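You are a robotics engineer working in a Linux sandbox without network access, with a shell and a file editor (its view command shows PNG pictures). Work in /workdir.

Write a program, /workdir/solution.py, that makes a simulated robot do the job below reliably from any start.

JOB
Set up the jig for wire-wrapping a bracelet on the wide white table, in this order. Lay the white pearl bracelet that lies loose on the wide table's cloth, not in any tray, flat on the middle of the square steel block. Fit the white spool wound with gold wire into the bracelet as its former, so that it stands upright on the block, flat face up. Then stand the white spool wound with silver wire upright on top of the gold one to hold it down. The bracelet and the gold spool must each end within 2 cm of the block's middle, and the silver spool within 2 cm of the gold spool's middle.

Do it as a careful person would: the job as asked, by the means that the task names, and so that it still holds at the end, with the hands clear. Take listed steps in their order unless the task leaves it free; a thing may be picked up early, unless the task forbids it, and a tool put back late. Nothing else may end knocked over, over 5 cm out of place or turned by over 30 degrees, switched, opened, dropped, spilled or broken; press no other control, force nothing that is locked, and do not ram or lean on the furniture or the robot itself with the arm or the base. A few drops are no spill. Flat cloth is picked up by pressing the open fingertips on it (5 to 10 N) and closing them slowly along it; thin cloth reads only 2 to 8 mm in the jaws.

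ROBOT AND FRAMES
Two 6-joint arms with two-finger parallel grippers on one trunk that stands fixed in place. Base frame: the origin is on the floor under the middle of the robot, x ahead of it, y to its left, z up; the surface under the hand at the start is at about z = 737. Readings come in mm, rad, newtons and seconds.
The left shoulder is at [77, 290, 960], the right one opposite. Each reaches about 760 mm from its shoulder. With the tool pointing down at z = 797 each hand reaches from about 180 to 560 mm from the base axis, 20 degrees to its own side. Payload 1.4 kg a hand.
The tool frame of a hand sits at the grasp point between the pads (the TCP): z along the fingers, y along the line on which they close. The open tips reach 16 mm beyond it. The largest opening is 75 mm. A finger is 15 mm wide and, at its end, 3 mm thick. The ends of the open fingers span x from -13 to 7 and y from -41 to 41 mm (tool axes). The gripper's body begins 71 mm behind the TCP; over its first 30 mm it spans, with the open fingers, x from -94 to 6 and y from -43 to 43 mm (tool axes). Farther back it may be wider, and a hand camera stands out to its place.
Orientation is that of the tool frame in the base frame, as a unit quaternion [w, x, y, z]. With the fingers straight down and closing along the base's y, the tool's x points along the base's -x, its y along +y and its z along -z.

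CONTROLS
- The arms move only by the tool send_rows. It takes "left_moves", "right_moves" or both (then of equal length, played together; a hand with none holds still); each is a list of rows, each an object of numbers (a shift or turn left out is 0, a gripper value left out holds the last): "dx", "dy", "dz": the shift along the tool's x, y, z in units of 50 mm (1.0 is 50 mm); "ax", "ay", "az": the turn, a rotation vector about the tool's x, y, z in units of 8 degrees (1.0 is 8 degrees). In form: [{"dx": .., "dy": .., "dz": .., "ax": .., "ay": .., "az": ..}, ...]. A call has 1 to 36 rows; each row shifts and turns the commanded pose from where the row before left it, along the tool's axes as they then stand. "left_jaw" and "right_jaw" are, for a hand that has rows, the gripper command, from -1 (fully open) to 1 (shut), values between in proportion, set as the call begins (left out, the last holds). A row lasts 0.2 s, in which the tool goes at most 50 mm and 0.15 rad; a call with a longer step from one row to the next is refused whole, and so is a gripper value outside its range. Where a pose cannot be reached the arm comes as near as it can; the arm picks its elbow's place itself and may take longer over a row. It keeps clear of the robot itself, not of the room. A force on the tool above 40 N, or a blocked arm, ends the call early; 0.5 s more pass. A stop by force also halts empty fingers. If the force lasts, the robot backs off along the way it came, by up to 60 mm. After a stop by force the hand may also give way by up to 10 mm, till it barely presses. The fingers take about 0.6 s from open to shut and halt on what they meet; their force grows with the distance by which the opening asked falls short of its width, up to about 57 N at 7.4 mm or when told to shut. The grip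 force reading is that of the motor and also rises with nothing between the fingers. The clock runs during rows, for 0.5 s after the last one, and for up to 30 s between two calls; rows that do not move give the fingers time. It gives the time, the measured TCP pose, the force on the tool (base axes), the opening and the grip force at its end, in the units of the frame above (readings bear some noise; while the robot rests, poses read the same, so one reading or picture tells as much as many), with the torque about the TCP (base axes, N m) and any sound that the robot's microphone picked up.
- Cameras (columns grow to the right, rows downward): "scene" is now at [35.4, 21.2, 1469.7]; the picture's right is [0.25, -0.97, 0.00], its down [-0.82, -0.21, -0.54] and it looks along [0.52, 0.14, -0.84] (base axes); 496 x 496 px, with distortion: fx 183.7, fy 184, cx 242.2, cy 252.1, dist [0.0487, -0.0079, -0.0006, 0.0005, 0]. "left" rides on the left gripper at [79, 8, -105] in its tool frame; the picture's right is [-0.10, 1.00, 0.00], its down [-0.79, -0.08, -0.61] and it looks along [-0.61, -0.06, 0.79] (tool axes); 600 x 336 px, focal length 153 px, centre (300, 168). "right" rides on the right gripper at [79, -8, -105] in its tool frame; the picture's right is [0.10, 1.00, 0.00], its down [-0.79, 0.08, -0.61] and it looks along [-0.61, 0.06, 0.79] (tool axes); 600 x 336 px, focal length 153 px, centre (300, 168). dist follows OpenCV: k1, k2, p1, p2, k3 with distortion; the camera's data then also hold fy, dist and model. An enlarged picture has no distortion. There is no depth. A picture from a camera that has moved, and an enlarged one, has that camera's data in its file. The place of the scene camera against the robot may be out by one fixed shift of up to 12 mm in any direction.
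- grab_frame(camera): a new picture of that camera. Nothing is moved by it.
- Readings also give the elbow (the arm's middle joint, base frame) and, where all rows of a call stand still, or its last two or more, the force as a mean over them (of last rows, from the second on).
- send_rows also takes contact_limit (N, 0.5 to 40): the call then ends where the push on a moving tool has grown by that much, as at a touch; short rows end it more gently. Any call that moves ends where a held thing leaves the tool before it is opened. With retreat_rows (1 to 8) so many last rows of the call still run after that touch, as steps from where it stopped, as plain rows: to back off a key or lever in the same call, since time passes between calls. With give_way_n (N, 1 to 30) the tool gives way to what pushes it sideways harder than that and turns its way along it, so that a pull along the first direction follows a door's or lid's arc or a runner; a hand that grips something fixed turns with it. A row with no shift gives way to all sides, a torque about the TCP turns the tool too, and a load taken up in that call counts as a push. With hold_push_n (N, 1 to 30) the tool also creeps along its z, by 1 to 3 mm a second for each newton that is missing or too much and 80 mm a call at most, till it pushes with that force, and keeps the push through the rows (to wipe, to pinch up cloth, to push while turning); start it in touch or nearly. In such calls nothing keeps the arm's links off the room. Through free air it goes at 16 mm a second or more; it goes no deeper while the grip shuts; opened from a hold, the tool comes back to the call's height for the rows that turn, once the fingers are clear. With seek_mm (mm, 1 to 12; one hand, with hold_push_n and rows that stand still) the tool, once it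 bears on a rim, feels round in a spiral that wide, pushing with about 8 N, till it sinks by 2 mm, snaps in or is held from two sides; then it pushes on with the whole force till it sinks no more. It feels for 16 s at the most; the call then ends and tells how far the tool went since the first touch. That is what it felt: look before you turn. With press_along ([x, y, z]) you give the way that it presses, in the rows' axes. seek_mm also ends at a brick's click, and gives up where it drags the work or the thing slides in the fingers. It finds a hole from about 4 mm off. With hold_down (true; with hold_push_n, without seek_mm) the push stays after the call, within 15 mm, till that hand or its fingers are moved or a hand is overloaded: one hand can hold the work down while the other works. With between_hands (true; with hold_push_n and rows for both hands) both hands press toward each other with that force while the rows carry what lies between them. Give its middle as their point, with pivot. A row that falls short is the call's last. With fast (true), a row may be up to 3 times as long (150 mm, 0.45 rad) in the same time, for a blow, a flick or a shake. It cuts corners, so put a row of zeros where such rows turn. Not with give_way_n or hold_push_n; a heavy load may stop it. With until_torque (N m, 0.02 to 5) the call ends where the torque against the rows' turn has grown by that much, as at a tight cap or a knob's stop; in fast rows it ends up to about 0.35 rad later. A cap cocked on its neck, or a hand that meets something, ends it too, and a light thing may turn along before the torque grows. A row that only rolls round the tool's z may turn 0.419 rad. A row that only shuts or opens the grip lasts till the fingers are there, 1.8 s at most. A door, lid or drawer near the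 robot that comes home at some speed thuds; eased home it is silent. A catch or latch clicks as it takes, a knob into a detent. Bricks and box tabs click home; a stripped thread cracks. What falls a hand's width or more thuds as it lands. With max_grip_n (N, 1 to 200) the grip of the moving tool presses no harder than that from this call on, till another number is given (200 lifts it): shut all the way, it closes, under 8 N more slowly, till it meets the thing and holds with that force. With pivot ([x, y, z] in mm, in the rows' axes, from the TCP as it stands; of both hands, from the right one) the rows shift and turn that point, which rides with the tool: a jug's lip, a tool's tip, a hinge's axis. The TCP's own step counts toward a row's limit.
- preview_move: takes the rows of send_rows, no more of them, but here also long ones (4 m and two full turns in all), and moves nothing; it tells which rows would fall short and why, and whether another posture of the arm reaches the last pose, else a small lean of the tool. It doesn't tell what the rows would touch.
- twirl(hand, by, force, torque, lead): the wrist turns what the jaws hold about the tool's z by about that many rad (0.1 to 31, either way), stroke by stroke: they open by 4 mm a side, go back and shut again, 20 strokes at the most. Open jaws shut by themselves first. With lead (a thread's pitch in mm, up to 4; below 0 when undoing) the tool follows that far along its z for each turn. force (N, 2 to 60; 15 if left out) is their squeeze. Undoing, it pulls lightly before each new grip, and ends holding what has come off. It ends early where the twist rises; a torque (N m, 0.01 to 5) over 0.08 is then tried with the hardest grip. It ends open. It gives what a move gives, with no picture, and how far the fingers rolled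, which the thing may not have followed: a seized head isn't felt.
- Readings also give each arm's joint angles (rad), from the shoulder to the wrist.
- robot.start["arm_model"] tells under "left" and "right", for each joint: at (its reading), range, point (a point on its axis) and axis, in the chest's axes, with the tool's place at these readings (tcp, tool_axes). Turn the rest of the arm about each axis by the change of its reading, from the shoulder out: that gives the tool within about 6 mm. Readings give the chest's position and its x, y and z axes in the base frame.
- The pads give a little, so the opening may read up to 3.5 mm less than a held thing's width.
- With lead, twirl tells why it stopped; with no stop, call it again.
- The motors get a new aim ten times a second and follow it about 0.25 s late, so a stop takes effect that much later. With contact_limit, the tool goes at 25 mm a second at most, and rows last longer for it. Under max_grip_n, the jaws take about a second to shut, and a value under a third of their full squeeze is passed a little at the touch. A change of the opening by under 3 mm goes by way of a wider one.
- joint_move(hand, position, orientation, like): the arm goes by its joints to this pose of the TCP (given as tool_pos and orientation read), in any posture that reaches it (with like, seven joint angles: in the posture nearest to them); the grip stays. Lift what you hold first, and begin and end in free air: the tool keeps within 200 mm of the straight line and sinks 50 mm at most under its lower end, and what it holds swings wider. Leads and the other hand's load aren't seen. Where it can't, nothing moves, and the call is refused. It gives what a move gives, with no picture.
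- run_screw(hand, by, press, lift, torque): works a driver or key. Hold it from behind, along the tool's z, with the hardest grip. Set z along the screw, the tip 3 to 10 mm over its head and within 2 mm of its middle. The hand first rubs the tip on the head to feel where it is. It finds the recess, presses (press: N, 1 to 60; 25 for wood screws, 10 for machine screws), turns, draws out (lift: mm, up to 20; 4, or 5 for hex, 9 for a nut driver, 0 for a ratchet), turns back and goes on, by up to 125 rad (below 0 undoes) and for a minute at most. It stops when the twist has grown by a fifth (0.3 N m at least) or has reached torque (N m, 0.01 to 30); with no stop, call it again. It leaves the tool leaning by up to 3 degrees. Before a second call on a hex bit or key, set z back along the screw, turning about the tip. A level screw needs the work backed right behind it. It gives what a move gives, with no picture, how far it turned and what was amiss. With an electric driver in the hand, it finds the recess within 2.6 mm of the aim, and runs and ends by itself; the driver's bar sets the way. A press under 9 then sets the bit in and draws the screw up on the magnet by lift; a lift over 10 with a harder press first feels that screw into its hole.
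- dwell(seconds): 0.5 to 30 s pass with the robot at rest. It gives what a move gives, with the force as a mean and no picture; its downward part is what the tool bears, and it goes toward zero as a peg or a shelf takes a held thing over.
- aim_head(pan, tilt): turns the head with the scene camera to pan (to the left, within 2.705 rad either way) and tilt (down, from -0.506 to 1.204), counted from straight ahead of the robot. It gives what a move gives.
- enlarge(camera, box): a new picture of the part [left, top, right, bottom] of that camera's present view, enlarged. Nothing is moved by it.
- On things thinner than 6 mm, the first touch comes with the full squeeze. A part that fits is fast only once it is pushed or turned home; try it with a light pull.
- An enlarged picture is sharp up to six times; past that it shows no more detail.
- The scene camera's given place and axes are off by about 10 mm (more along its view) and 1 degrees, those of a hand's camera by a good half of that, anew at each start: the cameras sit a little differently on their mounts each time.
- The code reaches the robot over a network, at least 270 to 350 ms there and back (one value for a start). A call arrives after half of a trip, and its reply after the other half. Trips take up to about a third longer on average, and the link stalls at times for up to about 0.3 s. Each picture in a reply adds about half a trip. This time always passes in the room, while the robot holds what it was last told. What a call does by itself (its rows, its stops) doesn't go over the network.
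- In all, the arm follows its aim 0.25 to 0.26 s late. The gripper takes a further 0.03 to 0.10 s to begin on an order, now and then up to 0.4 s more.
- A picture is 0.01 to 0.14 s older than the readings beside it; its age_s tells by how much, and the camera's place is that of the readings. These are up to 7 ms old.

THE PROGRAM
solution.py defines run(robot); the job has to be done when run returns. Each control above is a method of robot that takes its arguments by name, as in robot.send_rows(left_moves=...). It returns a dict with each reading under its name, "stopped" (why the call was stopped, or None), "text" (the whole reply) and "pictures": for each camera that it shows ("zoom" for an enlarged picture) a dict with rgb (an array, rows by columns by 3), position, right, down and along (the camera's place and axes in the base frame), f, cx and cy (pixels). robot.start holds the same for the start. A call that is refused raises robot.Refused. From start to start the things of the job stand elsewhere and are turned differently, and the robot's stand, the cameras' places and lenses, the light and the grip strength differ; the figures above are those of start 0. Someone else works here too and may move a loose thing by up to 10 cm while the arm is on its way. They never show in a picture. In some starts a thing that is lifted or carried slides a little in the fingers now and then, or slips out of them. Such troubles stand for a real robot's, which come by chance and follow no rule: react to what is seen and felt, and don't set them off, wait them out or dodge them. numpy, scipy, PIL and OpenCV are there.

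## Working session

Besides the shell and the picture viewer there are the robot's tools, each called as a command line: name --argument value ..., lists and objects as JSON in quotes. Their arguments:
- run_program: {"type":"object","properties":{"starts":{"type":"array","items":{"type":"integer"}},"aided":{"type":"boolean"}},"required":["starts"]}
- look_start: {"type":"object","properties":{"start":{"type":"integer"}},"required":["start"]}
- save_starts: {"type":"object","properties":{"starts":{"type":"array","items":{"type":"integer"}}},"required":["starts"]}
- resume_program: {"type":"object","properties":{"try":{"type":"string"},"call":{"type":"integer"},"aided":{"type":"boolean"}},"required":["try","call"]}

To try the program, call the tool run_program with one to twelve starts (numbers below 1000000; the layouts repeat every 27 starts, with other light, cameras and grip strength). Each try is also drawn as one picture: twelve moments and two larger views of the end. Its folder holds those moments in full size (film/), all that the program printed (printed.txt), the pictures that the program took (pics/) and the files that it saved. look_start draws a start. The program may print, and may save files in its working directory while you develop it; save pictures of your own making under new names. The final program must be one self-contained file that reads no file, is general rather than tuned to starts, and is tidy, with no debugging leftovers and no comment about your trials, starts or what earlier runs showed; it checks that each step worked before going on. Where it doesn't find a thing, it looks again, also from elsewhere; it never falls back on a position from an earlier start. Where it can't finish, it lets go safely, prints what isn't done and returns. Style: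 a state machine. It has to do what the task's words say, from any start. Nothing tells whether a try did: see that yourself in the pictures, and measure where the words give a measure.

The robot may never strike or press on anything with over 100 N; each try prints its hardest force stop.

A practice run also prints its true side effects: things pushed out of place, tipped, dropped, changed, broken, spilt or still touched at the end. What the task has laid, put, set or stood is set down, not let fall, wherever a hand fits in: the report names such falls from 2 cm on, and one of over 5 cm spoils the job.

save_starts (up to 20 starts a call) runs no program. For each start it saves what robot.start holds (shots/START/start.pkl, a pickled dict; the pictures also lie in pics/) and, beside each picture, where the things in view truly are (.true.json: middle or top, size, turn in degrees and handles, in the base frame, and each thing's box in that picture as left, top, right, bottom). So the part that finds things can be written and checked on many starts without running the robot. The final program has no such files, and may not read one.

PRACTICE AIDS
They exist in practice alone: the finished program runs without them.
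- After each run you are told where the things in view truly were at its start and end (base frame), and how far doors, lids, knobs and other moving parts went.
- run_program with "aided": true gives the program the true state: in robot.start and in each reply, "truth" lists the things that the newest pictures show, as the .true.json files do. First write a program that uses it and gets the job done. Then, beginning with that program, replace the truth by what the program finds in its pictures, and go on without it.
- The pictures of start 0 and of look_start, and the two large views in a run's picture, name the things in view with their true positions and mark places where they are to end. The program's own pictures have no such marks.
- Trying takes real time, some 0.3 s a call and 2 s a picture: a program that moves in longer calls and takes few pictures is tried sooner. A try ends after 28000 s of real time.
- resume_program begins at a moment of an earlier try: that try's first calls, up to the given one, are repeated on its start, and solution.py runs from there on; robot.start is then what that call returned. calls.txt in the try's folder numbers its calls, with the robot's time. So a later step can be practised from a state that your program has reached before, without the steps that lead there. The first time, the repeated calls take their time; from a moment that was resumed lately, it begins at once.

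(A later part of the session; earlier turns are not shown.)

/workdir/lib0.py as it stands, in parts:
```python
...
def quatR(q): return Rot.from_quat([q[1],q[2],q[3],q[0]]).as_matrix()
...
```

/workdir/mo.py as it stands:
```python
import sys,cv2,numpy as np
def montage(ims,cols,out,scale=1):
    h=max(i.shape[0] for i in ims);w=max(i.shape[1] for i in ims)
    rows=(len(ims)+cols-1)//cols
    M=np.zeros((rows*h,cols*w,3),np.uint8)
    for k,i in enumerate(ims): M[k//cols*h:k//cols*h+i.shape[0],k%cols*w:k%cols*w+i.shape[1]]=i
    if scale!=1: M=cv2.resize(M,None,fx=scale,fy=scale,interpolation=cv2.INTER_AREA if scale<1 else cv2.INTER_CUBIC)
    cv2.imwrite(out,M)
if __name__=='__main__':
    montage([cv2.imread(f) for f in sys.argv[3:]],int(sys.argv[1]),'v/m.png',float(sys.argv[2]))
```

run_program --starts '[0,4,8,17,33,40]' --aided true

```text
start 0: the program ran to its end; ended at 57 s after 43 calls; force stops 0; side effects: none; picture: runs/006_start0/film.png
truly, at the start (base frame, mm): pearl bracelet middle [538.0, -46.0, 749.0], turned 20.0 degrees; steel bench block middle [409.0, -75.0, 755.0], turned 164.0 degrees; wire spool middle [604.0, 93.0, 758.0], turned -98.0 degrees; wire spool middle [364.0, 41.0, 758.0], turned 161.0 degrees; silicone mat middle [510.0, 311.0, 746.0], turned 7.0 degrees; lemon napkin middle [510.0, 311.0, 745.0], its own corners [[384.0, 164.0, 745.0], [629.0, 158.0, 745.0], [636.0, 458.0, 745.0], [391.0, 464.0, 745.0]], 100% lying open; silicone mat middle [500.0, -410.0, 746.0], turned -1.0 degrees; gingham napkin middle [500.0, -410.0, 745.0], its own corners [[374.0, -557.0, 745.0], [619.0, -563.0, 745.0], [626.0, -263.0, 745.0], [381.0, -257.0, 745.0]], 100% lying open
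truly, at the end (base frame, mm): pearl bracelet middle [538.0, -46.0, 749.0], turned 20.0 degrees; steel bench block middle [409.0, -75.0, 755.0], turned 164.0 degrees; wire spool middle [604.0, 93.0, 758.0], turned -98.0 degrees; wire spool middle [364.0, 41.0, 758.0], turned 161.0 degrees; silicone mat middle [500.0, -410.0, 746.0], turned -1.0 degrees; gingham napkin middle [500.0, -410.0, 745.0], its own corners [[374.0, -557.0, 745.0], [619.0, -563.0, 745.0], [626.0, -263.0, 745.0], [381.0, -257.0, 745.0]], 100% lying open; silicone mat middle [510.0, 311.0, 746.0], turned 7.0 degrees; lemon napkin middle [510.0, 311.0, 745.0], its own corners [[384.0, 164.0, 745.0], [629.0, 158.0, 745.0], [636.0, 458.0, 745.0], [391.0, 464.0, 745.0]], 100% lying open; ultraviolet torch button middle [563.0, 642.0, 838.0], slid to -0.0 (shut 0.0, open 2.0); resin bottle cap middle [507.0, -685.0, 806.0], turned -17.0 degrees; ultraviolet torch middle [563.0, 642.0, 790.0], turned 61.0 degrees; resin bottle cap middle [622.0, 603.0, 806.0], turned 39.0 degrees; small resin bottle middle [507.0, -685.0, 770.0], turned -17.0 degrees; small resin bottle middle [622.0, 603.0, 770.0], turned 39.0 degrees; ultraviolet torch button middle [564.0, -737.0, 838.0], slid to -0.0 (shut 0.0, open 2.0); stirring stick middle [681.0, -501.0, 746.0], turned 13.0 degrees
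truly, parts that move: ultraviolet torch button slides from 0 (shut) to 2 (open) mm: -0 at the start, -0 to -0 on the way, -0 at the end
 left t 2.1 p [ 327.5  400.4 1000.6] err [-2.5  0.4  0.6] [ 0.7 -0.2  0.2] F [-4.0, -2.0, -2.7] w 75.1 0.1 None
 right t 4.5 p [ 328.6 -399.2 1000.4] err [-1.4  0.8  0.4] [-0.5 -0.2  0.1] F [-6.8, 3.5, -4.3] w 74.9 0.1 None
ring right t 13.8 p [516.6 -57.4 862. ] err [0.7 0.3 9. ] [ 0.3 -0.4  0.2] F [0.8, 0.4, 1.1] w 74.9 0.0 None
ring right t 15.8 p [532.  -48.5 802.5] err [-1.6 -0.2  4.5] [-0.   0.2  0.1] F [-3.1, -1.9, 1.4] w 74.9 0.1 None
block right t 21.2 p [389.5 -89.2 870. ] err [ 1.5 -0.7  5. ] [ 0.4 -0.4 -0. ] F [0.1, 0.0, 1.9] w 74.9 0.1 None
block right t 23.7 p [406.7 -78.  813.9] err [ 1.9 -0.3  3.9] [ 0.4 -0.4 -0.2] F [-2.1, -1.3, 2.6] w 74.9 0.2 None
block left t 33.2 p [393.2 -57.6 871.1] err [ 1.2 -0.9  6.1] [-0.9 -0.   0.3] F [0.0, -0.4, 1.4] w 75.1 0.1 None
block left t 35.7 p [402.4 -68.3 813.6] err [-3.2  3.   3.6] [-0.3  0.6  0.2] F [-2.7, 3.9, 0.5] w 75.1 0.0 None
spool left t 41.7 p [582.2 100.8 879.8] err [ 1.6 -1.1  8.8] [-0.4 -0.8 -0.2] F [0.0, -0.2, 2.1] w 75.1 0.0 None
spool left t 43.7 p [596.1  94.6 820. ] err [-3.2 -0.2  4. ] [ 0.   0.1 -0.2] F [-4.0, 1.2, 0.6] w 75.1 0.1 None
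spool left t 49.5 p [344.8  55.1 875.3] err [-0.2 -2.1  4.3] [-0.6 -0.  -0.3] F [0.7, 0.5, 1.9] w 75.1 0.1 None
spool left t 51.5 p [359.   41.4 820.7] err [-1.2 -2.8  4.7] [-0.5 -0.1 -0.2] F [0.4, -0.1, 2.0] w 75.1 0.1 None

start 4: the program ran to its end; ended at 51 s after 43 calls; force stops 0; side effects: none; picture: runs/006_start4/film.png
truly, at the start (base frame, mm): pearl bracelet middle [552.0, -123.0, 749.0], turned -166.0 degrees; steel bench block middle [383.0, -52.0, 755.0], turned -108.0 degrees; wire spool middle [495.0, 90.0, 758.0], turned -180.0 degrees; wire spool middle [389.0, 101.0, 758.0], turned -164.0 degrees; silicone mat middle [460.0, 311.0, 746.0], turned 7.0 degrees; lemon napkin middle [460.0, 311.0, 745.0], its own corners [[334.0, 164.0, 745.0], [579.0, 158.0, 745.0], [586.0, 458.0, 745.0], [341.0, 464.0, 745.0]], 100% lying open; silicone mat middle [450.0, -410.0, 746.0], turned -1.0 degrees; gingham napkin middle [450.0, -410.0, 745.0], its own corners [[324.0, -557.0, 745.0], [569.0, -563.0, 745.0], [576.0, -263.0, 745.0], [331.0, -257.0, 745.0]], 100% lying open; stirring stick middle [647.0, 113.0, 746.0], turned 25.0 degrees; stirring stick middle [662.0, 120.0, 746.0], turned 25.0 degrees
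truly, at the end (base frame, mm): pearl bracelet middle [552.0, -123.0, 749.0], turned -166.0 degrees; steel bench block middle [383.0, -52.0, 755.0], turned -108.0 degrees; wire spool middle [495.0, 90.0, 758.0], turned -180.0 degrees; wire spool middle [324.0, 97.0, 758.0], turned -164.0 degrees; silicone mat middle [450.0, -410.0, 746.0], turned -1.0 degrees; gingham napkin middle [450.0, -410.0, 745.0], its own corners [[324.0, -557.0, 745.0], [569.0, -563.0, 745.0], [576.0, -263.0, 745.0], [331.0, -257.0, 745.0]], 100% lying open; silicone mat middle [460.0, 311.0, 746.0], turned 7.0 degrees; lemon napkin middle [460.0, 311.0, 745.0], its own corners [[334.0, 164.0, 745.0], [579.0, 158.0, 745.0], [586.0, 458.0, 745.0], [341.0, 464.0, 745.0]], 100% lying open; resin bottle cap middle [457.0, -685.0, 806.0], turned -17.0 degrees; resin bottle cap middle [572.0, 603.0, 806.0], turned 39.0 degrees; ultraviolet torch middle [513.0, 642.0, 790.0], turned 61.0 degrees; small resin bottle middle [457.0, -685.0, 770.0], turned -17.0 degrees; small resin bottle middle [572.0, 603.0, 770.0], turned 39.0 degrees; stirring stick middle [631.0, -501.0, 746.0], turned 13.0 degrees; glass bead middle [647.0, 517.0, 754.0], turned 0.0 degrees; stirring stick middle [647.0, -498.0, 746.0], turned 13.0 degrees
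 left t 2.1 p [ 329.4  401.3 1002.7] err [-0.6  1.3  2.7] [ 0.7 -0.3  0.2] F [-4.6, -2.2, -2.8] w 74.8 0.1 None
 right t 4.4 p [ 327.6 -398.2  999.9] err [-2.4  1.8 -0.1] [-0.3 -0.1 -0.1] F [-6.7, 1.4, -3.7] w 75.1 0.1 None
ring right t 12.5 p [ 528.9 -131.5  860.5] err [ 0.4 -0.   7.5] [ 0.5 -0.6 -0.1] F [0.5, 0.1, 2.1] w 75.1 0.0 None
ring right t 14.3 p [ 544.5 -125.3  801.2] err [-2.8 -0.6  3.2] [ 0.1  0.2 -0.1] F [-11.5, -3.5, 1.7] w 75.1 0.1 None
block right t 19.4 p [363.1 -66.  869.5] err [-0.1  1.2  4.5] [ 0.5 -0.1 -0. ] F [-0.6, 0.4, 1.4] w 75.1 0.0 None
block right t 21.7 p [378.  -54.1 813.4] err [-1.   0.9  3.4] [ 0.5 -0.1 -0. ] F [0.4, 0.8, 1.9] w 75.1 0.0 None
block left t 30.7 p [366.  -35.5 871.8] err [-0.1 -1.9  6.8] [-0.6  0.1  0.2] F [0.8, -0.6, 1.6] w 74.8 0.0 None
block left t 33.0 p [375.6 -46.1 812.6] err [-4.   2.2  2.6] [0.1 0.8 0. ] F [-4.7, 3.4, 0.6] w 74.8 0.1 None
spool left t 38.2 p [474.1  99.8 876.8] err [ 1.6 -1.1  5.8] [-0.3 -0.3  0.1] F [0.5, -1.5, 1.8] w 74.8 0.0 None
spool left t 40.0 p [488.   92.8 817.5] err [-2.5  0.6  1.5] [-0.   0.4  0.2] F [-6.9, 2.6, 1.8] w 74.8 0.1 None
spool left t 44.6 p [370.1 112.4 874.7] err [ 2.5 -1.5  3.7] [-0.3 -0.3 -0.1] F [-0.7, -0.6, 2.0] w 74.8 0.1 None
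spool left t 46.5 p [387.4 101.6 820.5] err [ 2.7 -2.   4.5] [-0.2 -0.4  0. ] F [-0.2, 0.3, 2.3] w 74.8 0.0 None

start 8: the program ran to its end; ended at 54 s after 43 calls; force stops 0; side effects: none; picture: runs/006_start8/film.png
truly, at the start (base frame, mm): pearl bracelet middle [426.0, -145.0, 749.0], turned 153.0 degrees; steel bench block middle [574.0, -28.0, 755.0], turned 180.0 degrees; wire spool middle [688.0, 52.0, 758.0], turned -130.0 degrees; wire spool middle [407.0, 61.0, 758.0], turned 171.0 degrees; silicone mat middle [500.0, -360.0, 746.0], turned -1.0 degrees; gingham napkin middle [500.0, -360.0, 745.0], its own corners [[374.0, -507.0, 745.0], [619.0, -513.0, 745.0], [626.0, -213.0, 745.0], [381.0, -207.0, 745.0]], 100% lying open; stirring stick middle [681.0, -451.0, 746.0], turned 13.0 degrees; stirring stick middle [697.0, -448.0, 746.0], turned 13.0 degrees
truly, at the end (base frame, mm): pearl bracelet middle [426.0, -145.0, 749.0], turned 153.0 degrees; steel bench block middle [574.0, -28.0, 755.0], turned 180.0 degrees; wire spool middle [688.0, 52.0, 758.0], turned -130.0 degrees; wire spool middle [407.0, 61.0, 758.0], turned 171.0 degrees; silicone mat middle [500.0, -360.0, 746.0], turned -1.0 degrees; gingham napkin middle [500.0, -360.0, 745.0], its own corners [[374.0, -507.0, 745.0], [619.0, -513.0, 745.0], [626.0, -213.0, 745.0], [381.0, -207.0, 745.0]], 100% lying open; silicone mat middle [510.0, 361.0, 746.0], turned 7.0 degrees; lemon napkin middle [510.0, 361.0, 745.0], its own corners [[384.0, 214.0, 745.0], [629.0, 208.0, 745.0], [636.0, 508.0, 745.0], [391.0, 514.0, 745.0]], 100% lying open; resin bottle cap middle [507.0, -635.0, 806.0], turned -17.0 degrees; small resin bottle middle [507.0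, -635.0, 770.0], turned -17.0 degrees; ultraviolet torch button middle [564.0, -687.0, 838.0], slid to -0.0 (shut 0.0, open 2.0); ultraviolet torch button middle [563.0, 692.0, 838.0], slid to -0.0 (shut 0.0, open 2.0); necklace cord middle [461.0, -706.0, 746.0]; ultraviolet torch middle [564.0, -687.0, 790.0], turned 48.0 degrees; ultraviolet torch middle [563.0, 692.0, 790.0], turned 61.0 degrees; resin bottle cap middle [622.0, 653.0, 806.0], turned 39.0 degrees
truly, parts that move: ultraviolet torch button slides from 0 (shut) to 2 (open) mm: -0 at the start, -0 to -0 on the way, -0 at the end
 left t 2.5 p [ 330.2  396.9 1000. ] err [ 0.2 -3.1  0. ] [ 0.5 -0.3  0.2] F [-6.5, -2.8, -3.1] w 75.2 0.1 None
 right t 4.6 p [ 328.8 -397.9  994.8] err [-1.2  2.1 -5.2] [-0.1  0.8 -0.2] F [-0.1, 0.6, -1.5] w 74.9 0.1 None
ring right t 13.0 p [ 404.9 -154.7  855.2] err [1.9 0.  2.2] [ 0.6 -0.1  0.1] F [0.1, 0.0, 2.0] w 74.9 0.1 None
ring right t 14.9 p [ 419.1 -148.4  798.3] err [-2.3 -1.5  0.3] [0.1 0.4 0. ] F [-4.8, -2.7, 2.5] w 74.9 0.1 None
block right t 20.2 p [553.4 -40.6 872.3] err [ 1.5 -0.9  7.3] [ 0.4 -0.3 -0.4] F [2.7, 1.3, 2.1] w 74.9 0.2 None
block right t 22.6 p [568.3 -32.2 815. ] err [-1.3 -1.9  5. ] [ 0.2  0.1 -0.4] F [-2.6, -3.3, 0.3] w 74.9 0.2 None
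block left t 32.4 p [554.1 -12.9 875.2] err [ 1.2  1.7 10.2] [-0.8 -0.3  0.2] F [0.2, 0.8, 0.9] w 75.2 0.0 None
block left t 34.8 p [568.6 -23.2 815.9] err [-1.2  2.1  5.9] [-0.2  0.4  0.2] F [-13.3, 8.5, 1.0] w 75.2 0.0 None
spool left t 39.9 p [666.3  59.2 882.7] err [ 1.6 -2.  11.7] [-0.3 -0.6 -0. ] F [-8.8, 2.6, 0.5] w 75.2 0.1 None
spool left t 41.9 p [680.8  52.8 821.3] err [-2.5 -1.   5.3] [ 0.1  0.3 -0. ] F [-12.2, 4.3, 1.6] w 75.2 0.1 None
spool left t 47.6 p [390.1  76.1 875.7] err [3.7 0.9 4.7] [-0.6 -0.5 -0.1] F [0.9, 0.7, 1.4] w 75.2 0.1 None
spool left t 49.5 p [403.7  65.9 822.3] err [0.8 2.1 6.3] [-0.4 -0.4 -0.1] F [-0.3, 0.9, 3.0] w 75.2 0.1 None

start 17: the program ran to its end; ended at 53 s after 43 calls; force stops 0; side effects: none; picture: runs/006_start17/film.png
truly, at the start (base frame, mm): pearl bracelet middle [407.0, -144.0, 749.0], turned -1.0 degrees; steel bench block middle [612.0, -81.0, 755.0], turned -131.0 degrees; wire spool middle [596.0, 42.0, 758.0], turned 79.0 degrees; wire spool middle [466.0, 62.0, 758.0], turned -151.0 degrees; silicone mat middle [510.0, 311.0, 746.0], turned 7.0 degrees; lemon napkin middle [510.0, 311.0, 745.0], its own corners [[384.0, 164.0, 745.0], [629.0, 158.0, 745.0], [636.0, 458.0, 745.0], [391.0, 464.0, 745.0]], 100% lying open; silicone mat middle [500.0, -410.0, 746.0], turned -1.0 degrees; gingham napkin middle [500.0, -410.0, 745.0], its own corners [[374.0, -557.0, 745.0], [619.0, -563.0, 745.0], [626.0, -263.0, 745.0], [381.0, -257.0, 745.0]], 100% lying open; stirring stick middle [697.0, 113.0, 746.0], turned 25.0 degrees; stirring stick middle [712.0, 120.0, 746.0], turned 25.0 degrees
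truly, at the end (base frame, mm): pearl bracelet middle [407.0, -144.0, 749.0], turned -1.0 degrees; steel bench block middle [523.0, -74.0, 755.0], turned -130.0 degrees; wire spool middle [596.0, 42.0, 758.0], turned 79.0 degrees; wire spool middle [466.0, 62.0, 758.0], turned -151.0 degrees; silicone mat middle [500.0, -410.0, 746.0], turned -1.0 degrees; gingham napkin middle [500.0, -410.0, 745.0], its own corners [[374.0, -557.0, 745.0], [619.0, -563.0, 745.0], [626.0, -263.0, 745.0], [381.0, -257.0, 745.0]], 100% lying open; silicone mat middle [510.0, 311.0, 746.0], turned 7.0 degrees; lemon napkin middle [510.0, 311.0, 745.0], its own corners [[384.0, 164.0, 745.0], [629.0, 158.0, 745.0], [636.0, 458.0, 745.0], [391.0, 464.0, 745.0]], 100% lying open; ultraviolet torch button middle [563.0, 642.0, 838.0], slid to -0.0 (shut 0.0, open 2.0); resin bottle cap middle [507.0, -685.0, 806.0], turned -17.0 degrees; small resin bottle middle [507.0, -685.0, 770.0], turned -17.0 degrees; ultraviolet torch middle [563.0, 642.0, 790.0], turned 61.0 degrees; resin bottle cap middle [622.0, 603.0, 806.0], turned 39.0 degrees; small resin bottle middle [622.0, 603.0, 770.0], turned 39.0 degrees; ultraviolet torch button middle [564.0, -737.0, 838.0], slid to -0.0 (shut 0.0, open 2.0); stirring stick middle [681.0, -501.0, 746.0], turned 13.0 degrees
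truly, parts that move: ultraviolet torch button slides from 0 (shut) to 2 (open) mm: -0 at the start, -0 to -0 on the way, -0 at the end; jet lighter trigger slides from 0 (shut) to 2 (open) mm: -0 at the start, -0 to -0 on the way, -0 at the end
 left t 2.1 p [ 329.6  401.2 1003. ] err [-0.4  1.2  3. ] [ 0.5 -0.2  0.1] F [-5.9, -2.8, -4.0] w 75.0 0.0 None
 right t 4.0 p [ 327.5 -401.9  998.7] err [-2.5 -1.9 -1.3] [-0.1 -0.2  0. ] F [-0.1, -0.1, -0.4] w 75.1 0.1 None
ring right t 12.2 p [ 385.7 -155.5  858.2] err [ 1.5 -1.2  5.2] [ 0.3 -0.5  0.2] F [0.4, -0.1, 1.1] w 75.1 0.1 None
ring right t 14.1 p [ 403.1 -147.8  801.6] err [ 0.7 -1.7  3.6] [0.1 0.1 0.2] F [-2.0, -1.8, 2.5] w 75.1 0.1 None
block right t 19.6 p [589.  -87.1 873.9] err [0.2 3.1 8.9] [ 0.4 -0.8  0.5] F [1.6, 1.0, 1.5] w 75.1 0.1 None
block right t 21.9 p [606.2 -79.4 813.8] err [-1.2  3.4  3.8] [0.  0.1 0.4] F [-8.2, -2.5, 0.8] w 75.1 0.0 None
block left t 32.1 p [594.  -66.4 875.3] err [ 2.6  0.4 10.3] [-0.5 -0.3  0.3] F [-0.3, 0.4, 1.2] w 75.0 0.0 None
block left t 34.5 p [612.  -79.2 818.7] err [ 4.1 -1.   8.7] [-0.6 -0.5  0.3] F [-13.3, 9.2, 1.8] w 75.0 0.2 None
spool left t 39.5 p [571.9  53.4 862.9] err [-1.6  0.6 -8.1] [ 0.4  1.  -0.2] F [8.5, -2.9, 0.0] w 75.0 0.1 None
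spool left t 41.5 p [590.9  44.7 819.6] err [-0.6  0.5  3.6] [-0.1  0.1 -0.2] F [-14.2, 6.9, -0.3] w 75.0 0.1 None
spool left t 46.5 p [445.6  73.4 879.3] err [ 1.2 -1.2  8.3] [-0.4 -0.8 -0. ] F [-0.9, 0.6, 2.2] w 75.0 0.1 None
spool left t 48.4 p [457.7  64.8 819. ] err [-4.   0.3  3. ] [0.2 0.  0. ] F [-7.5, 4.5, 0.5] w 75.0 0.1 None

start 33: the program ran to its end; ended at 53 s after 43 calls; force stops 0; side effects: none; picture: runs/006_start33/film.png
truly, at the start (base frame, mm): pearl bracelet middle [410.0, -130.0, 749.0], turned -59.0 degrees; steel bench block middle [559.0, -50.0, 755.0], turned 169.0 degrees; wire spool middle [625.0, 118.0, 758.0], turned -82.0 degrees; wire spool middle [436.0, 153.0, 758.0], turned 56.0 degrees; silicone mat middle [500.0, -360.0, 746.0], turned -1.0 degrees; gingham napkin middle [500.0, -360.0, 745.0], its own corners [[374.0, -507.0, 745.0], [619.0, -513.0, 745.0], [626.0, -213.0, 745.0], [381.0, -207.0, 745.0]], 100% lying open; silicone mat middle [510.0, 361.0, 746.0], turned 7.0 degrees; lemon napkin middle [510.0, 361.0, 745.0], its own corners [[384.0, 214.0, 745.0], [629.0, 208.0, 745.0], [636.0, 508.0, 745.0], [391.0, 514.0, 745.0]], 100% lying open; stirring stick middle [697.0, 163.0, 746.0], turned 25.0 degrees; stirring stick middle [712.0, 170.0, 746.0], turned 25.0 degrees; stirring stick middle [681.0, -451.0, 746.0], turned 13.0 degrees; stirring stick middle [697.0, -448.0, 746.0], turned 13.0 degrees
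truly, at the end (base frame, mm): pearl bracelet middle [410.0, -130.0, 749.0], turned -59.0 degrees; steel bench block middle [557.0, -109.0, 755.0], turned 170.0 degrees; wire spool middle [625.0, 118.0, 758.0], turned -82.0 degrees; wire spool middle [436.0, 153.0, 758.0], turned 56.0 degrees; silicone mat middle [500.0, -360.0, 746.0], turned -1.0 degrees; gingham napkin middle [500.0, -360.0, 745.0], its own corners [[374.0, -507.0, 745.0], [619.0, -513.0, 745.0], [626.0, -213.0, 745.0], [381.0, -207.0, 745.0]], 100% lying open; silicone mat middle [510.0, 361.0, 746.0], turned 7.0 degrees; lemon napkin middle [510.0, 361.0, 745.0], its own corners [[384.0, 214.0, 745.0], [629.0, 208.0, 745.0], [636.0, 508.0, 745.0], [391.0, 514.0, 745.0]], 100% lying open; resin bottle cap middle [507.0, -635.0, 806.0], turned -17.0 degrees; small resin bottle middle [507.0, -635.0, 770.0], turned -17.0 degrees; ultraviolet torch button middle [564.0, -687.0, 838.0], slid to -0.0 (shut 0.0, open 2.0); ultraviolet torch button middle [563.0, 692.0, 838.0], slid to -0.0 (shut 0.0, open 2.0); necklace cord middle [461.0, -706.0, 746.0]; ultraviolet torch middle [564.0, -687.0, 790.0], turned 48.0 degrees; ultraviolet torch middle [563.0, 692.0, 790.0], turned 61.0 degrees; resin bottle cap middle [622.0, 653.0, 806.0], turned 39.0 degrees
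truly, parts that move: ultraviolet torch button slides from 0 (shut) to 2 (open) mm: -0 at the start, -0 to -0 on the way, -0 at the end
 left t 1.9 p [ 328.2  399.6 1001. ] err [-1.8 -0.4  1. ] [0.7 0.  0.2] F [-6.7, -3.5, -4.0] w 75.1 0.1 None
 right t 4.0 p [ 329.8 -400.3  994.8] err [-0.2 -0.3 -5.2] [ 0.2  1.  -0.2] F [-0.4, 0.2, -1.8] w 75.1 0.1 None
ring right t 12.4 p [ 388.5 -140.5  857.4] err [1.  0.4 4.4] [ 0.3 -0.3  0.1] F [2.7, 1.1, 0.9] w 75.1 0.0 None
ring right t 14.3 p [ 405.  -131.4  801.4] err [-0.5  0.8  3.4] [0.2 0.  0.1] F [-0.3, -1.0, 1.8] w 75.1 0.0 None
block right t 19.6 p [537.1 -61.8 872.2] err [ 0.5 -0.6  7.2] [ 0.3 -0.3 -0.3] F [2.5, 2.0, 1.6] w 75.1 0.0 None
block right t 22.0 p [551.8 -53.7 814.8] err [-2.7 -1.5  4.8] [-0.1  0.4 -0.3] F [-12.0, -7.2, 0.5] w 75.1 0.1 None
block left t 32.0 p [539.6 -36.2 874.6] err [ 1.1 -0.6  9.6] [-0.7 -0.4  0.3] F [-0.2, 0.0, 1.7] w 75.1 0.1 None
block left t 34.4 p [553.  -45.6 814.5] err [-1.9  1.5  4.5] [-0.   0.5  0.3] F [-10.8, 6.9, 0.6] w 75.1 0.0 None
spool left t 39.8 p [601.6 125.6 878.2] err [ 0.4 -0.1  7.2] [-0.2 -0.8  0.2] F [2.4, 0.0, 1.4] w 75.1 0.0 None
spool left t 41.8 p [617.4 120.2 820.2] err [-2.8  0.7  4.2] [0.  0.  0.3] F [-7.6, 1.8, 0.2] w 75.1 0.1 None
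spool left t 47.0 p [414.9 162.8 876.7] err [2.2 0.7 5.7] [-0.3 -0.6  0.2] F [0.8, 1.0, 2.2] w 75.1 0.1 None
spool left t 49.0 p [433.  154.9 821.1] err [1.7 0.1 5.1] [-0.3 -0.6  0.2] F [0.2, 0.1, 2.2] w 75.1 0.2 None

start 40: the program ran to its end; ended at 53 s after 43 calls; force stops 0; side effects: none; picture: runs/006_start40/film.png
truly, at the start (base frame, mm): pearl bracelet middle [427.0, -117.0, 749.0], turned -122.0 degrees; steel bench block middle [557.0, 28.0, 755.0], turned -100.0 degrees; wire spool middle [411.0, 146.0, 758.0], turned -171.0 degrees; wire spool middle [314.0, 60.0, 758.0], turned 57.0 degrees; silicone mat middle [460.0, 361.0, 746.0], turned 7.0 degrees; lemon napkin middle [460.0, 361.0, 745.0], its own corners [[334.0, 214.0, 745.0], [579.0, 208.0, 745.0], [586.0, 508.0, 745.0], [341.0, 514.0, 745.0]], 100% lying open; stirring stick middle [647.0, 163.0, 746.0], turned 25.0 degrees; silicone mat middle [450.0, -360.0, 746.0], turned -1.0 degrees; gingham napkin middle [450.0, -360.0, 745.0], its own corners [[324.0, -507.0, 745.0], [569.0, -513.0, 745.0], [576.0, -213.0, 745.0], [331.0, -207.0, 745.0]], 100% lying open; stirring stick middle [662.0, 170.0, 746.0], turned 25.0 degrees
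truly, at the end (base frame, mm): pearl bracelet middle [427.0, -117.0, 749.0], turned -122.0 degrees; steel bench block middle [557.0, 28.0, 755.0], turned -100.0 degrees; wire spool middle [411.0, 146.0, 758.0], turned -171.0 degrees; wire spool middle [314.0, 60.0, 758.0], turned 57.0 degrees; silicone mat middle [450.0, -360.0, 746.0], turned -1.0 degrees; gingham napkin middle [450.0, -360.0, 745.0], its own corners [[324.0, -507.0, 745.0], [569.0, -513.0, 745.0], [576.0, -213.0, 745.0], [331.0, -207.0, 745.0]], 100% lying open; silicone mat middle [460.0, 361.0, 746.0], turned 7.0 degrees; lemon napkin middle [460.0, 361.0, 745.0], its own corners [[334.0, 214.0, 745.0], [579.0, 208.0, 745.0], [586.0, 508.0, 745.0], [341.0, 514.0, 745.0]], 100% lying open; resin bottle cap middle [457.0, -635.0, 806.0], turned -17.0 degrees; small resin bottle middle [457.0, -635.0, 770.0], turned -17.0 degrees; ultraviolet torch button middle [514.0, -687.0, 838.0], slid to -0.0 (shut 0.0, open 2.0); ultraviolet torch button middle [513.0, 692.0, 838.0], slid to -0.0 (shut 0.0, open 2.0); stirring stick middle [631.0, -451.0, 746.0], turned 13.0 degrees; ultraviolet torch middle [514.0, -687.0, 790.0], turned 48.0 degrees; necklace cord middle [411.0, -706.0, 746.0]; resin bottle cap middle [572.0, 653.0, 806.0], turned 39.0 degrees
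truly, parts that move: ultraviolet torch button slides from 0 (shut) to 2 (open) mm: -0 at the start, -0 to -0 on the way, -0 at the end
 left t 2.0 p [ 329.   401.1 1002.4] err [-1.   1.1  2.4] [ 0.5 -0.1  0.5] F [-6.7, -3.7, -3.7] w 74.8 0.1 None
 right t 4.4 p [ 326.3 -401.6 1001.7] err [-3.7 -1.6  1.7] [-0.7  0.2 -0.1] F [-5.7, 2.1, -4.6] w 75.1 0.0 None
ring right t 12.5 p [ 405.4 -126.1  858.5] err [0.8 2.1 5.5] [ 0.1 -0.4  0. ] F [3.8, 0.0, 0.7] w 75.1 0.1 None
ring right t 14.3 p [ 419.9 -118.6  797.6] err [-2.6  0.6 -0.4] [-0.3  0.5 -0. ] F [-5.3, -2.4, 1.0] w 75.1 0.0 None
block right t 19.4 p [536.8  13.1 872.7] err [ 0.7 -1.1  7.7] [ 0.2 -0.4 -0.3] F [1.3, 2.0, 1.6] w 75.1 0.1 None
block right t 21.7 p [550.3  22.6 813. ] err [-2.5 -2.6  3. ] [-0.2  0.1 -0.2] F [-8.6, -5.0, 0.6] w 75.1 0.1 None
block left t 31.3 p [534.7  38.9 872.3] err [-0.4 -1.1  7.3] [-0.6 -0.4  0.1] F [-6.2, 4.3, -0.1] w 74.8 0.0 None
block left t 33.6 p [549.1  30.5 814. ] err [-3.5  0.1  4. ] [-0.2  0.4  0.2] F [-13.0, 5.9, 0.0] w 74.8 0.2 None
spool left t 38.8 p [389.2 156.3 875.6] err [1.1 0.3 4.6] [-0.4 -0.4 -0. ] F [0.1, 0.2, 1.7] w 74.8 0.0 None
spool left t 40.7 p [407.1 147.8 818.8] err [ 0.7 -0.2  2.8] [-0.3 -0.3  0. ] F [0.2, 0.6, 2.1] w 74.8 0.0 None
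spool left t 46.0 p [296.8  76.  875.3] err [ 1.  -1.2  4.3] [-0.4  0.1 -0.3] F [-0.1, 0.5, 1.3] w 74.8 0.0 None
spool left t 47.9 p [310.7  61.1 820. ] err [ 0.3 -2.3  4. ] [-0.6 -0.  -0.3] F [-1.7, 1.5, 3.2] w 74.8 0.1 None
```

```bash
cd /workdir; cat > view1.py <<'E'
import pickle,sys,cv2,numpy as np
from mo import montage
def proj(p,X):
    c=(np.asarray(X)-p['position'])@np.array([p['right'],p['down'],p['along']]).T
    return np.array([p['cx'],p['cy']])+p['f']*c[...,:2]/c[...,2:]
ims=[]
for s in (0,4,8,17):
    L=pickle.load(open(f'runs/006_start{s}/log.pkl','rb'))
    k=0
    for e in L:
        if e['tag']=='look45' and 'cam' in e:
            k+=1
            if k==2: continue
            p=e['r']['pictures']['zoom'];im=p['rgb'][...,::-1].copy()
            n,c=e['thing'];u=proj(p,c+[0,0,{'ring':0,'block':10,'spool':13}[n]])
            cv2.drawMarker(im,tuple(int(x) for x in u),(0,0,255),0,12,1)
            ims.append(im)
montage(ims,4,'v/m.png',.8)
E
python3 view1.py
```

```text
(no output)
```

View /workdir/v/m.png

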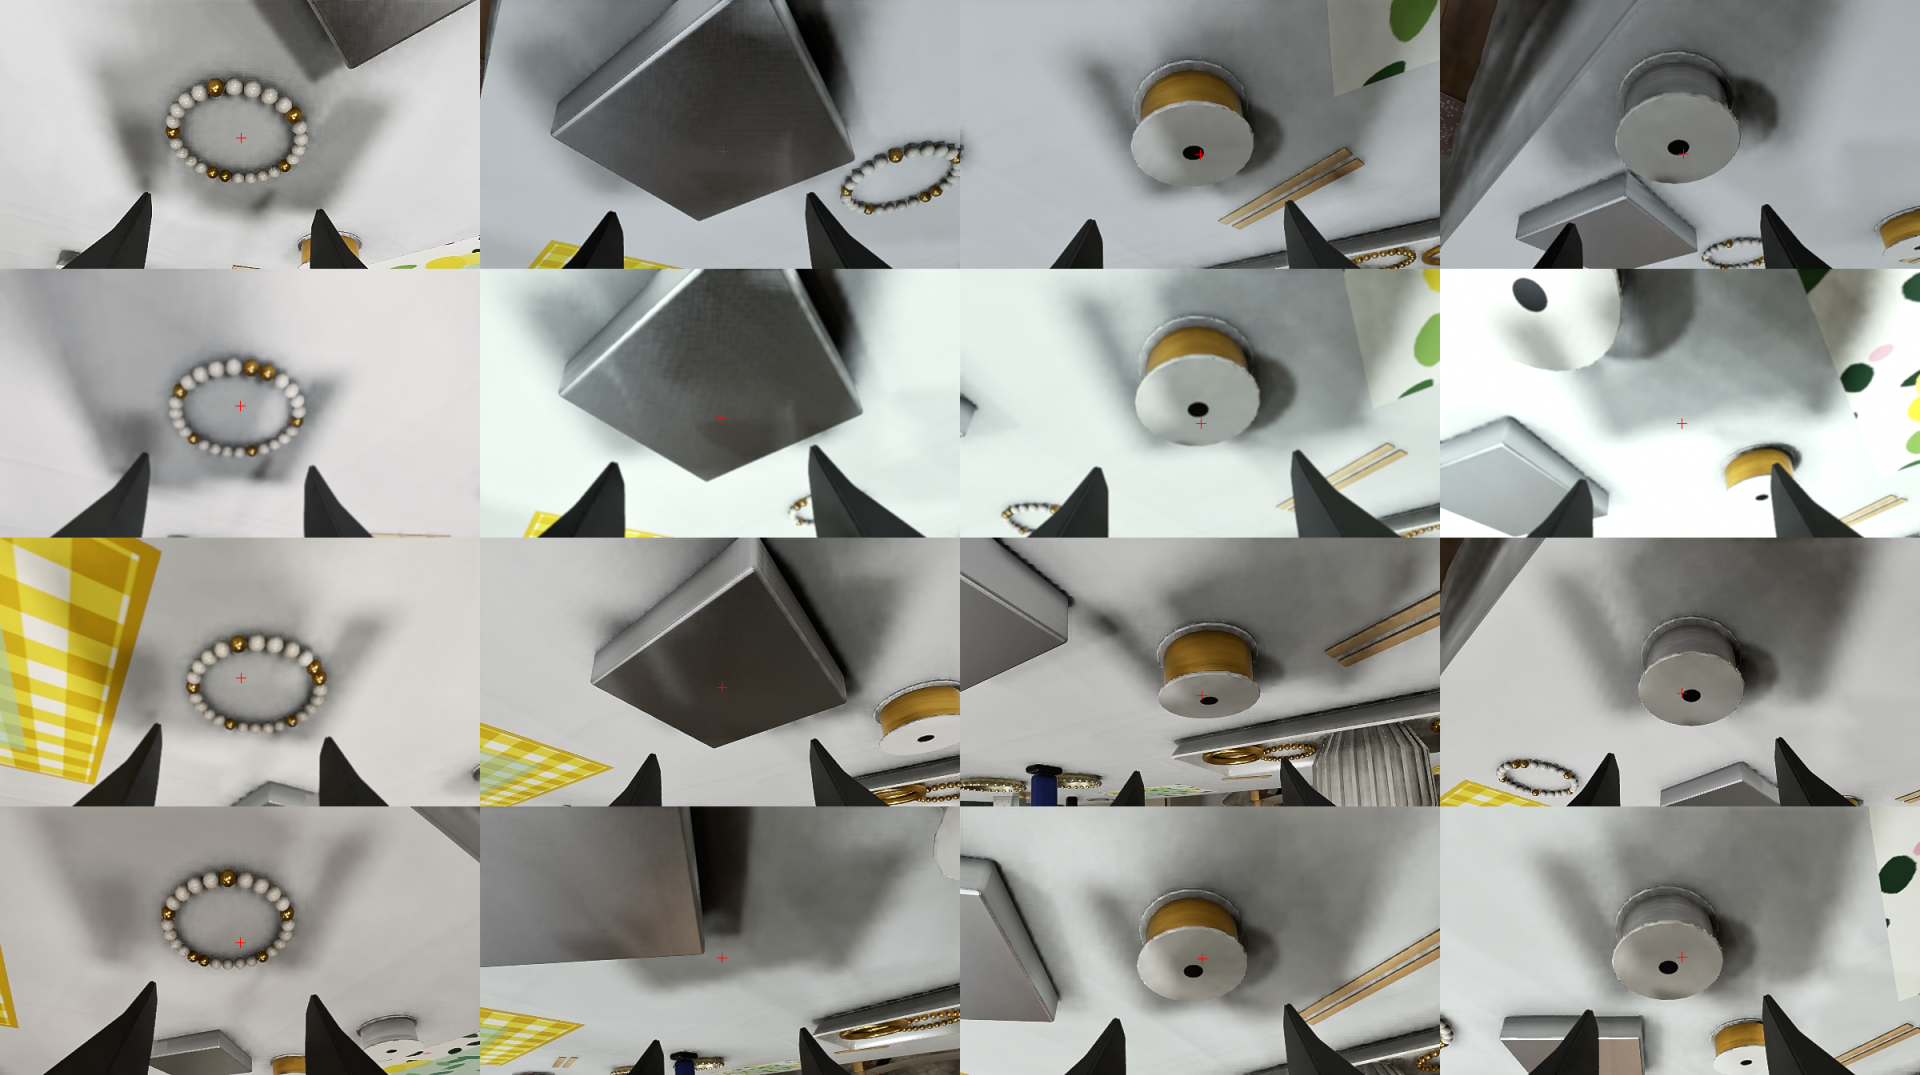

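```bash
cd /workdir; cat > view2.py <<'E'
import pickle,sys,cv2,numpy as np
from mo import montage
ims=[]
for s in (0,4,8,33):
    L=pickle.load(open(f'runs/006_start{s}/log.pkl','rb'))
    ims+=[e['r']['pictures']['zoom']['rgb'][...,::-1] for e in L if e['tag']=='survey']
L=[e for e in pickle.load(open(f'runs/006_start0/log.pkl','rb')) if e['tag']=='look45' and 'cam' in e]
for k,(x,y) in ((0,(295,165)),(3,(292,155)),(4,(297,150))):
    ims.append(cv2.resize(L[k]['r']['pictures']['zoom']['rgb'][y-100:y+100,x-100:x+100,::-1],(496,496),interpolation=cv2.INTER_CUBIC))
L=[e for e in pickle.load(open(f'runs/006_start8/log.pkl','rb')) if e['tag']=='look45' and 'cam' in e]
ims.append(cv2.resize(L[3]['r']['pictures']['zoom']['rgb'][85:245,230:390,::-1],(496,496),interpolation=cv2.INTER_CUBIC))
montage(ims,4,'v/m.png',1)
E
python3 view2.py
```

```text
(no output)
```

View /workdir/v/m.png

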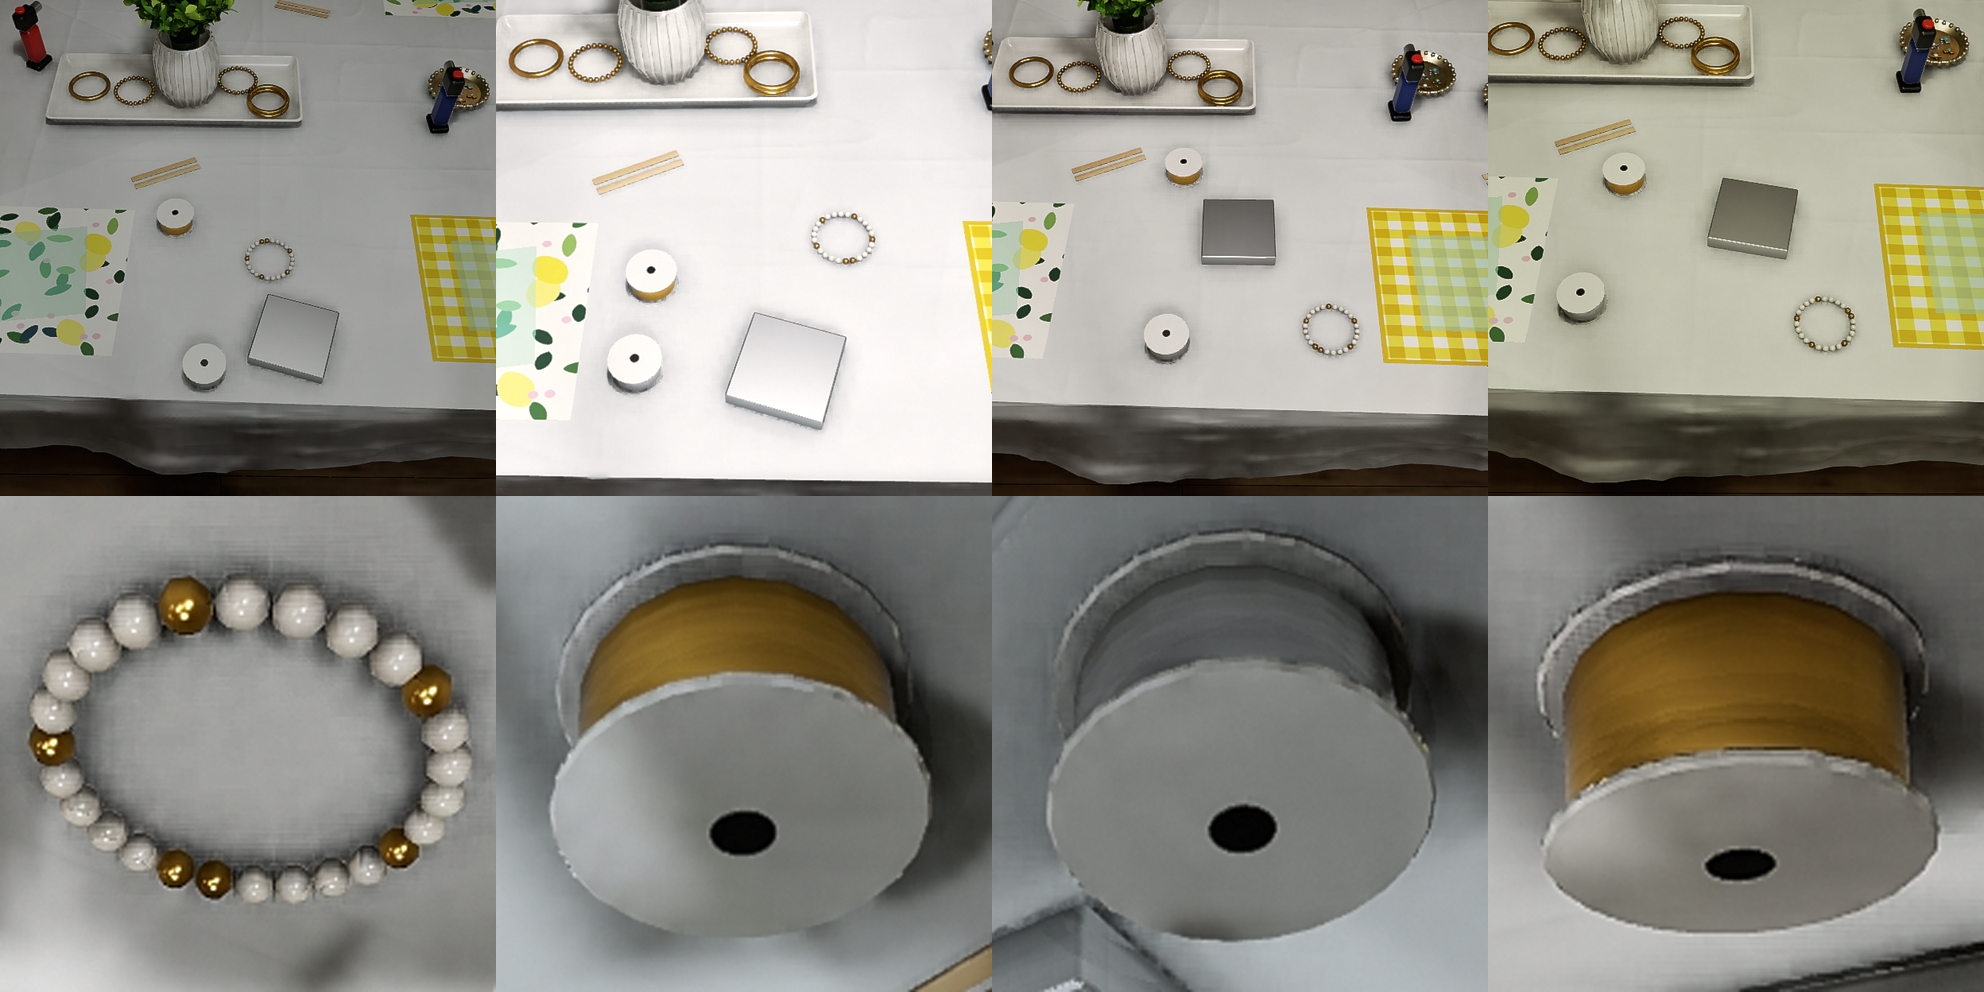

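```bash
cd /workdir; cat > fing.py <<'E'
import pickle,cv2,numpy as np
from lib0 import *
from mo import montage
np.set_printoptions(precision=1,suppress=True)
def toolcam(p,st,h):
    t=np.array(st[h+'_tool_pos']);R=quatR(st[h+'_orientation'])
    return R.T@(p['position']-t),np.array([p['right'],p['down'],p['along']])@R
def proj(C,A,p,X):
    c=(np.asarray(X,float)-C)@A.T;return np.array([p['cx'],p['cy']])+p['f']*c[...,:2]/c[...,2:]
def onplane(C,A,p,uv,y):
    d=A.T@np.array([(uv[0]-p['cx'])/p['f'],(uv[1]-p['cy'])/p['f'],1]);return C+d*(y-C[1])/d[1]
res=[]
for s in (0,4,8,17,33,40):
    L=pickle.load(open(f'runs/006_start{s}/log.pkl','rb'))
    for e in L:
        if e['tag']!='tips':continue
        h=e['cam'];p=e['r']['pictures']['zoom'];C,A=toolcam(p,e['state'],h)
        g=cv2.GaussianBlur(p['rgb'].max(2),(0,0),.7);m=(g<75).astype(np.uint8);m=cv2.morphologyEx(m,cv2.MORPH_OPEN,np.ones((3,3)))
        n,lab,st,_=cv2.connectedComponentsWithStats(m)
        big=sorted([i for i in range(1,n) if st[i,1]+st[i,3]==336 and st[i,4]>3000],key=lambda i:st[i,0])
        tips=[]
        for i in big:
            y0=st[i,1];ys,xs=np.nonzero(lab[y0:y0+5]==i);tips.append((xs.mean(),y0))
        if len(tips)!=2: print(s,h,'?');continue
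        d=[A.T@np.array([(u-p['cx'])/p['f'],(v-p['cy'])/p['f'],1]) for u,v in tips]
        w=e['state'][h+'_grip_width']/2+1.3
        k=np.linalg.lstsq(np.c_[d[1],-d[0]],[0,2*w,0],rcond=None)[0]
        X=C+(d[1]*k[0]+d[0]*k[1])/2;res.append(X)
        print(s,h,C,X,np.array(tips).ravel(),p['f'])
print(np.mean(res,0),np.std(res,0)); print(np.round(A,3))
L=[e for e in pickle.load(open('runs/004_start1/log.pkl','rb')) if e.get('cam')=='left']
ims=[]
for e in L[:4]:
    im=e['r']['pictures']['zoom']['rgb'][...,::-1];im=(255*(im/255.)**.5).astype(np.uint8)
    im=cv2.resize(im,None,fx=1.5,fy=1.5,interpolation=cv2.INTER_CUBIC)
    ims.append(im);p=e['r']['pictures']['zoom'];print(p['f'],p['cx'],p['cy'],e['state']['left_grip_width'])
montage(ims,2,'v/m.png')
E
python3 fing.py
```

```text
0 right [  80.4   -7.8 -104.7] [ 4.5 -2.5 10.2] [116.8 190.  460.2 223. ] 612.0
0 left [  79.4    7.6 -105.7] [13.4 -4.4 -1.1] [ 86.5 215.  467.7 178. ] 612.0
4 right [  79.7   -7.3 -104. ] [ 2.5 -4.1 17.9] [114.1 182.  444.3 207. ] 612.0
4 left [  78.5    8.1 -105.2] [17.5 -1.2  1.4] [ 95.3 185.  481.2 153. ] 612.0
8 right [  80.7   -7.8 -104.5] [ 4.8  2.3 11.5] [139.1 192.  479.5 219. ] 612.0
8 left ?
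17 right ?
17 left ?
33 right [  80.    -6.7 -103.7] [ 4.3  0.5 15. ] [127.8 181.  464.9 212. ] 612.0
33 left ?
40 right [  80.7   -7.5 -104.5] [ 33.2 -10.1 -18.2] [  3.5 120.  491.2 186. ] 612.0
40 left [  79.1    8.2 -105.8] [13.2  2.3  8.9] [125.9 184.  485.3 155. ] 612.0
[11.7 -2.1  5.7] [ 9.6  3.9 10.8]
[[-0.1  1.  -0. ]
 [-0.8 -0.1 -0.6]
 [-0.6 -0.1  0.8]]
302.4 300.0 154.2 74.6
571.2 300.0 179.2 0.3
571.2 300.0 179.2 38.2
571.2 300.0 179.2 75.1
```

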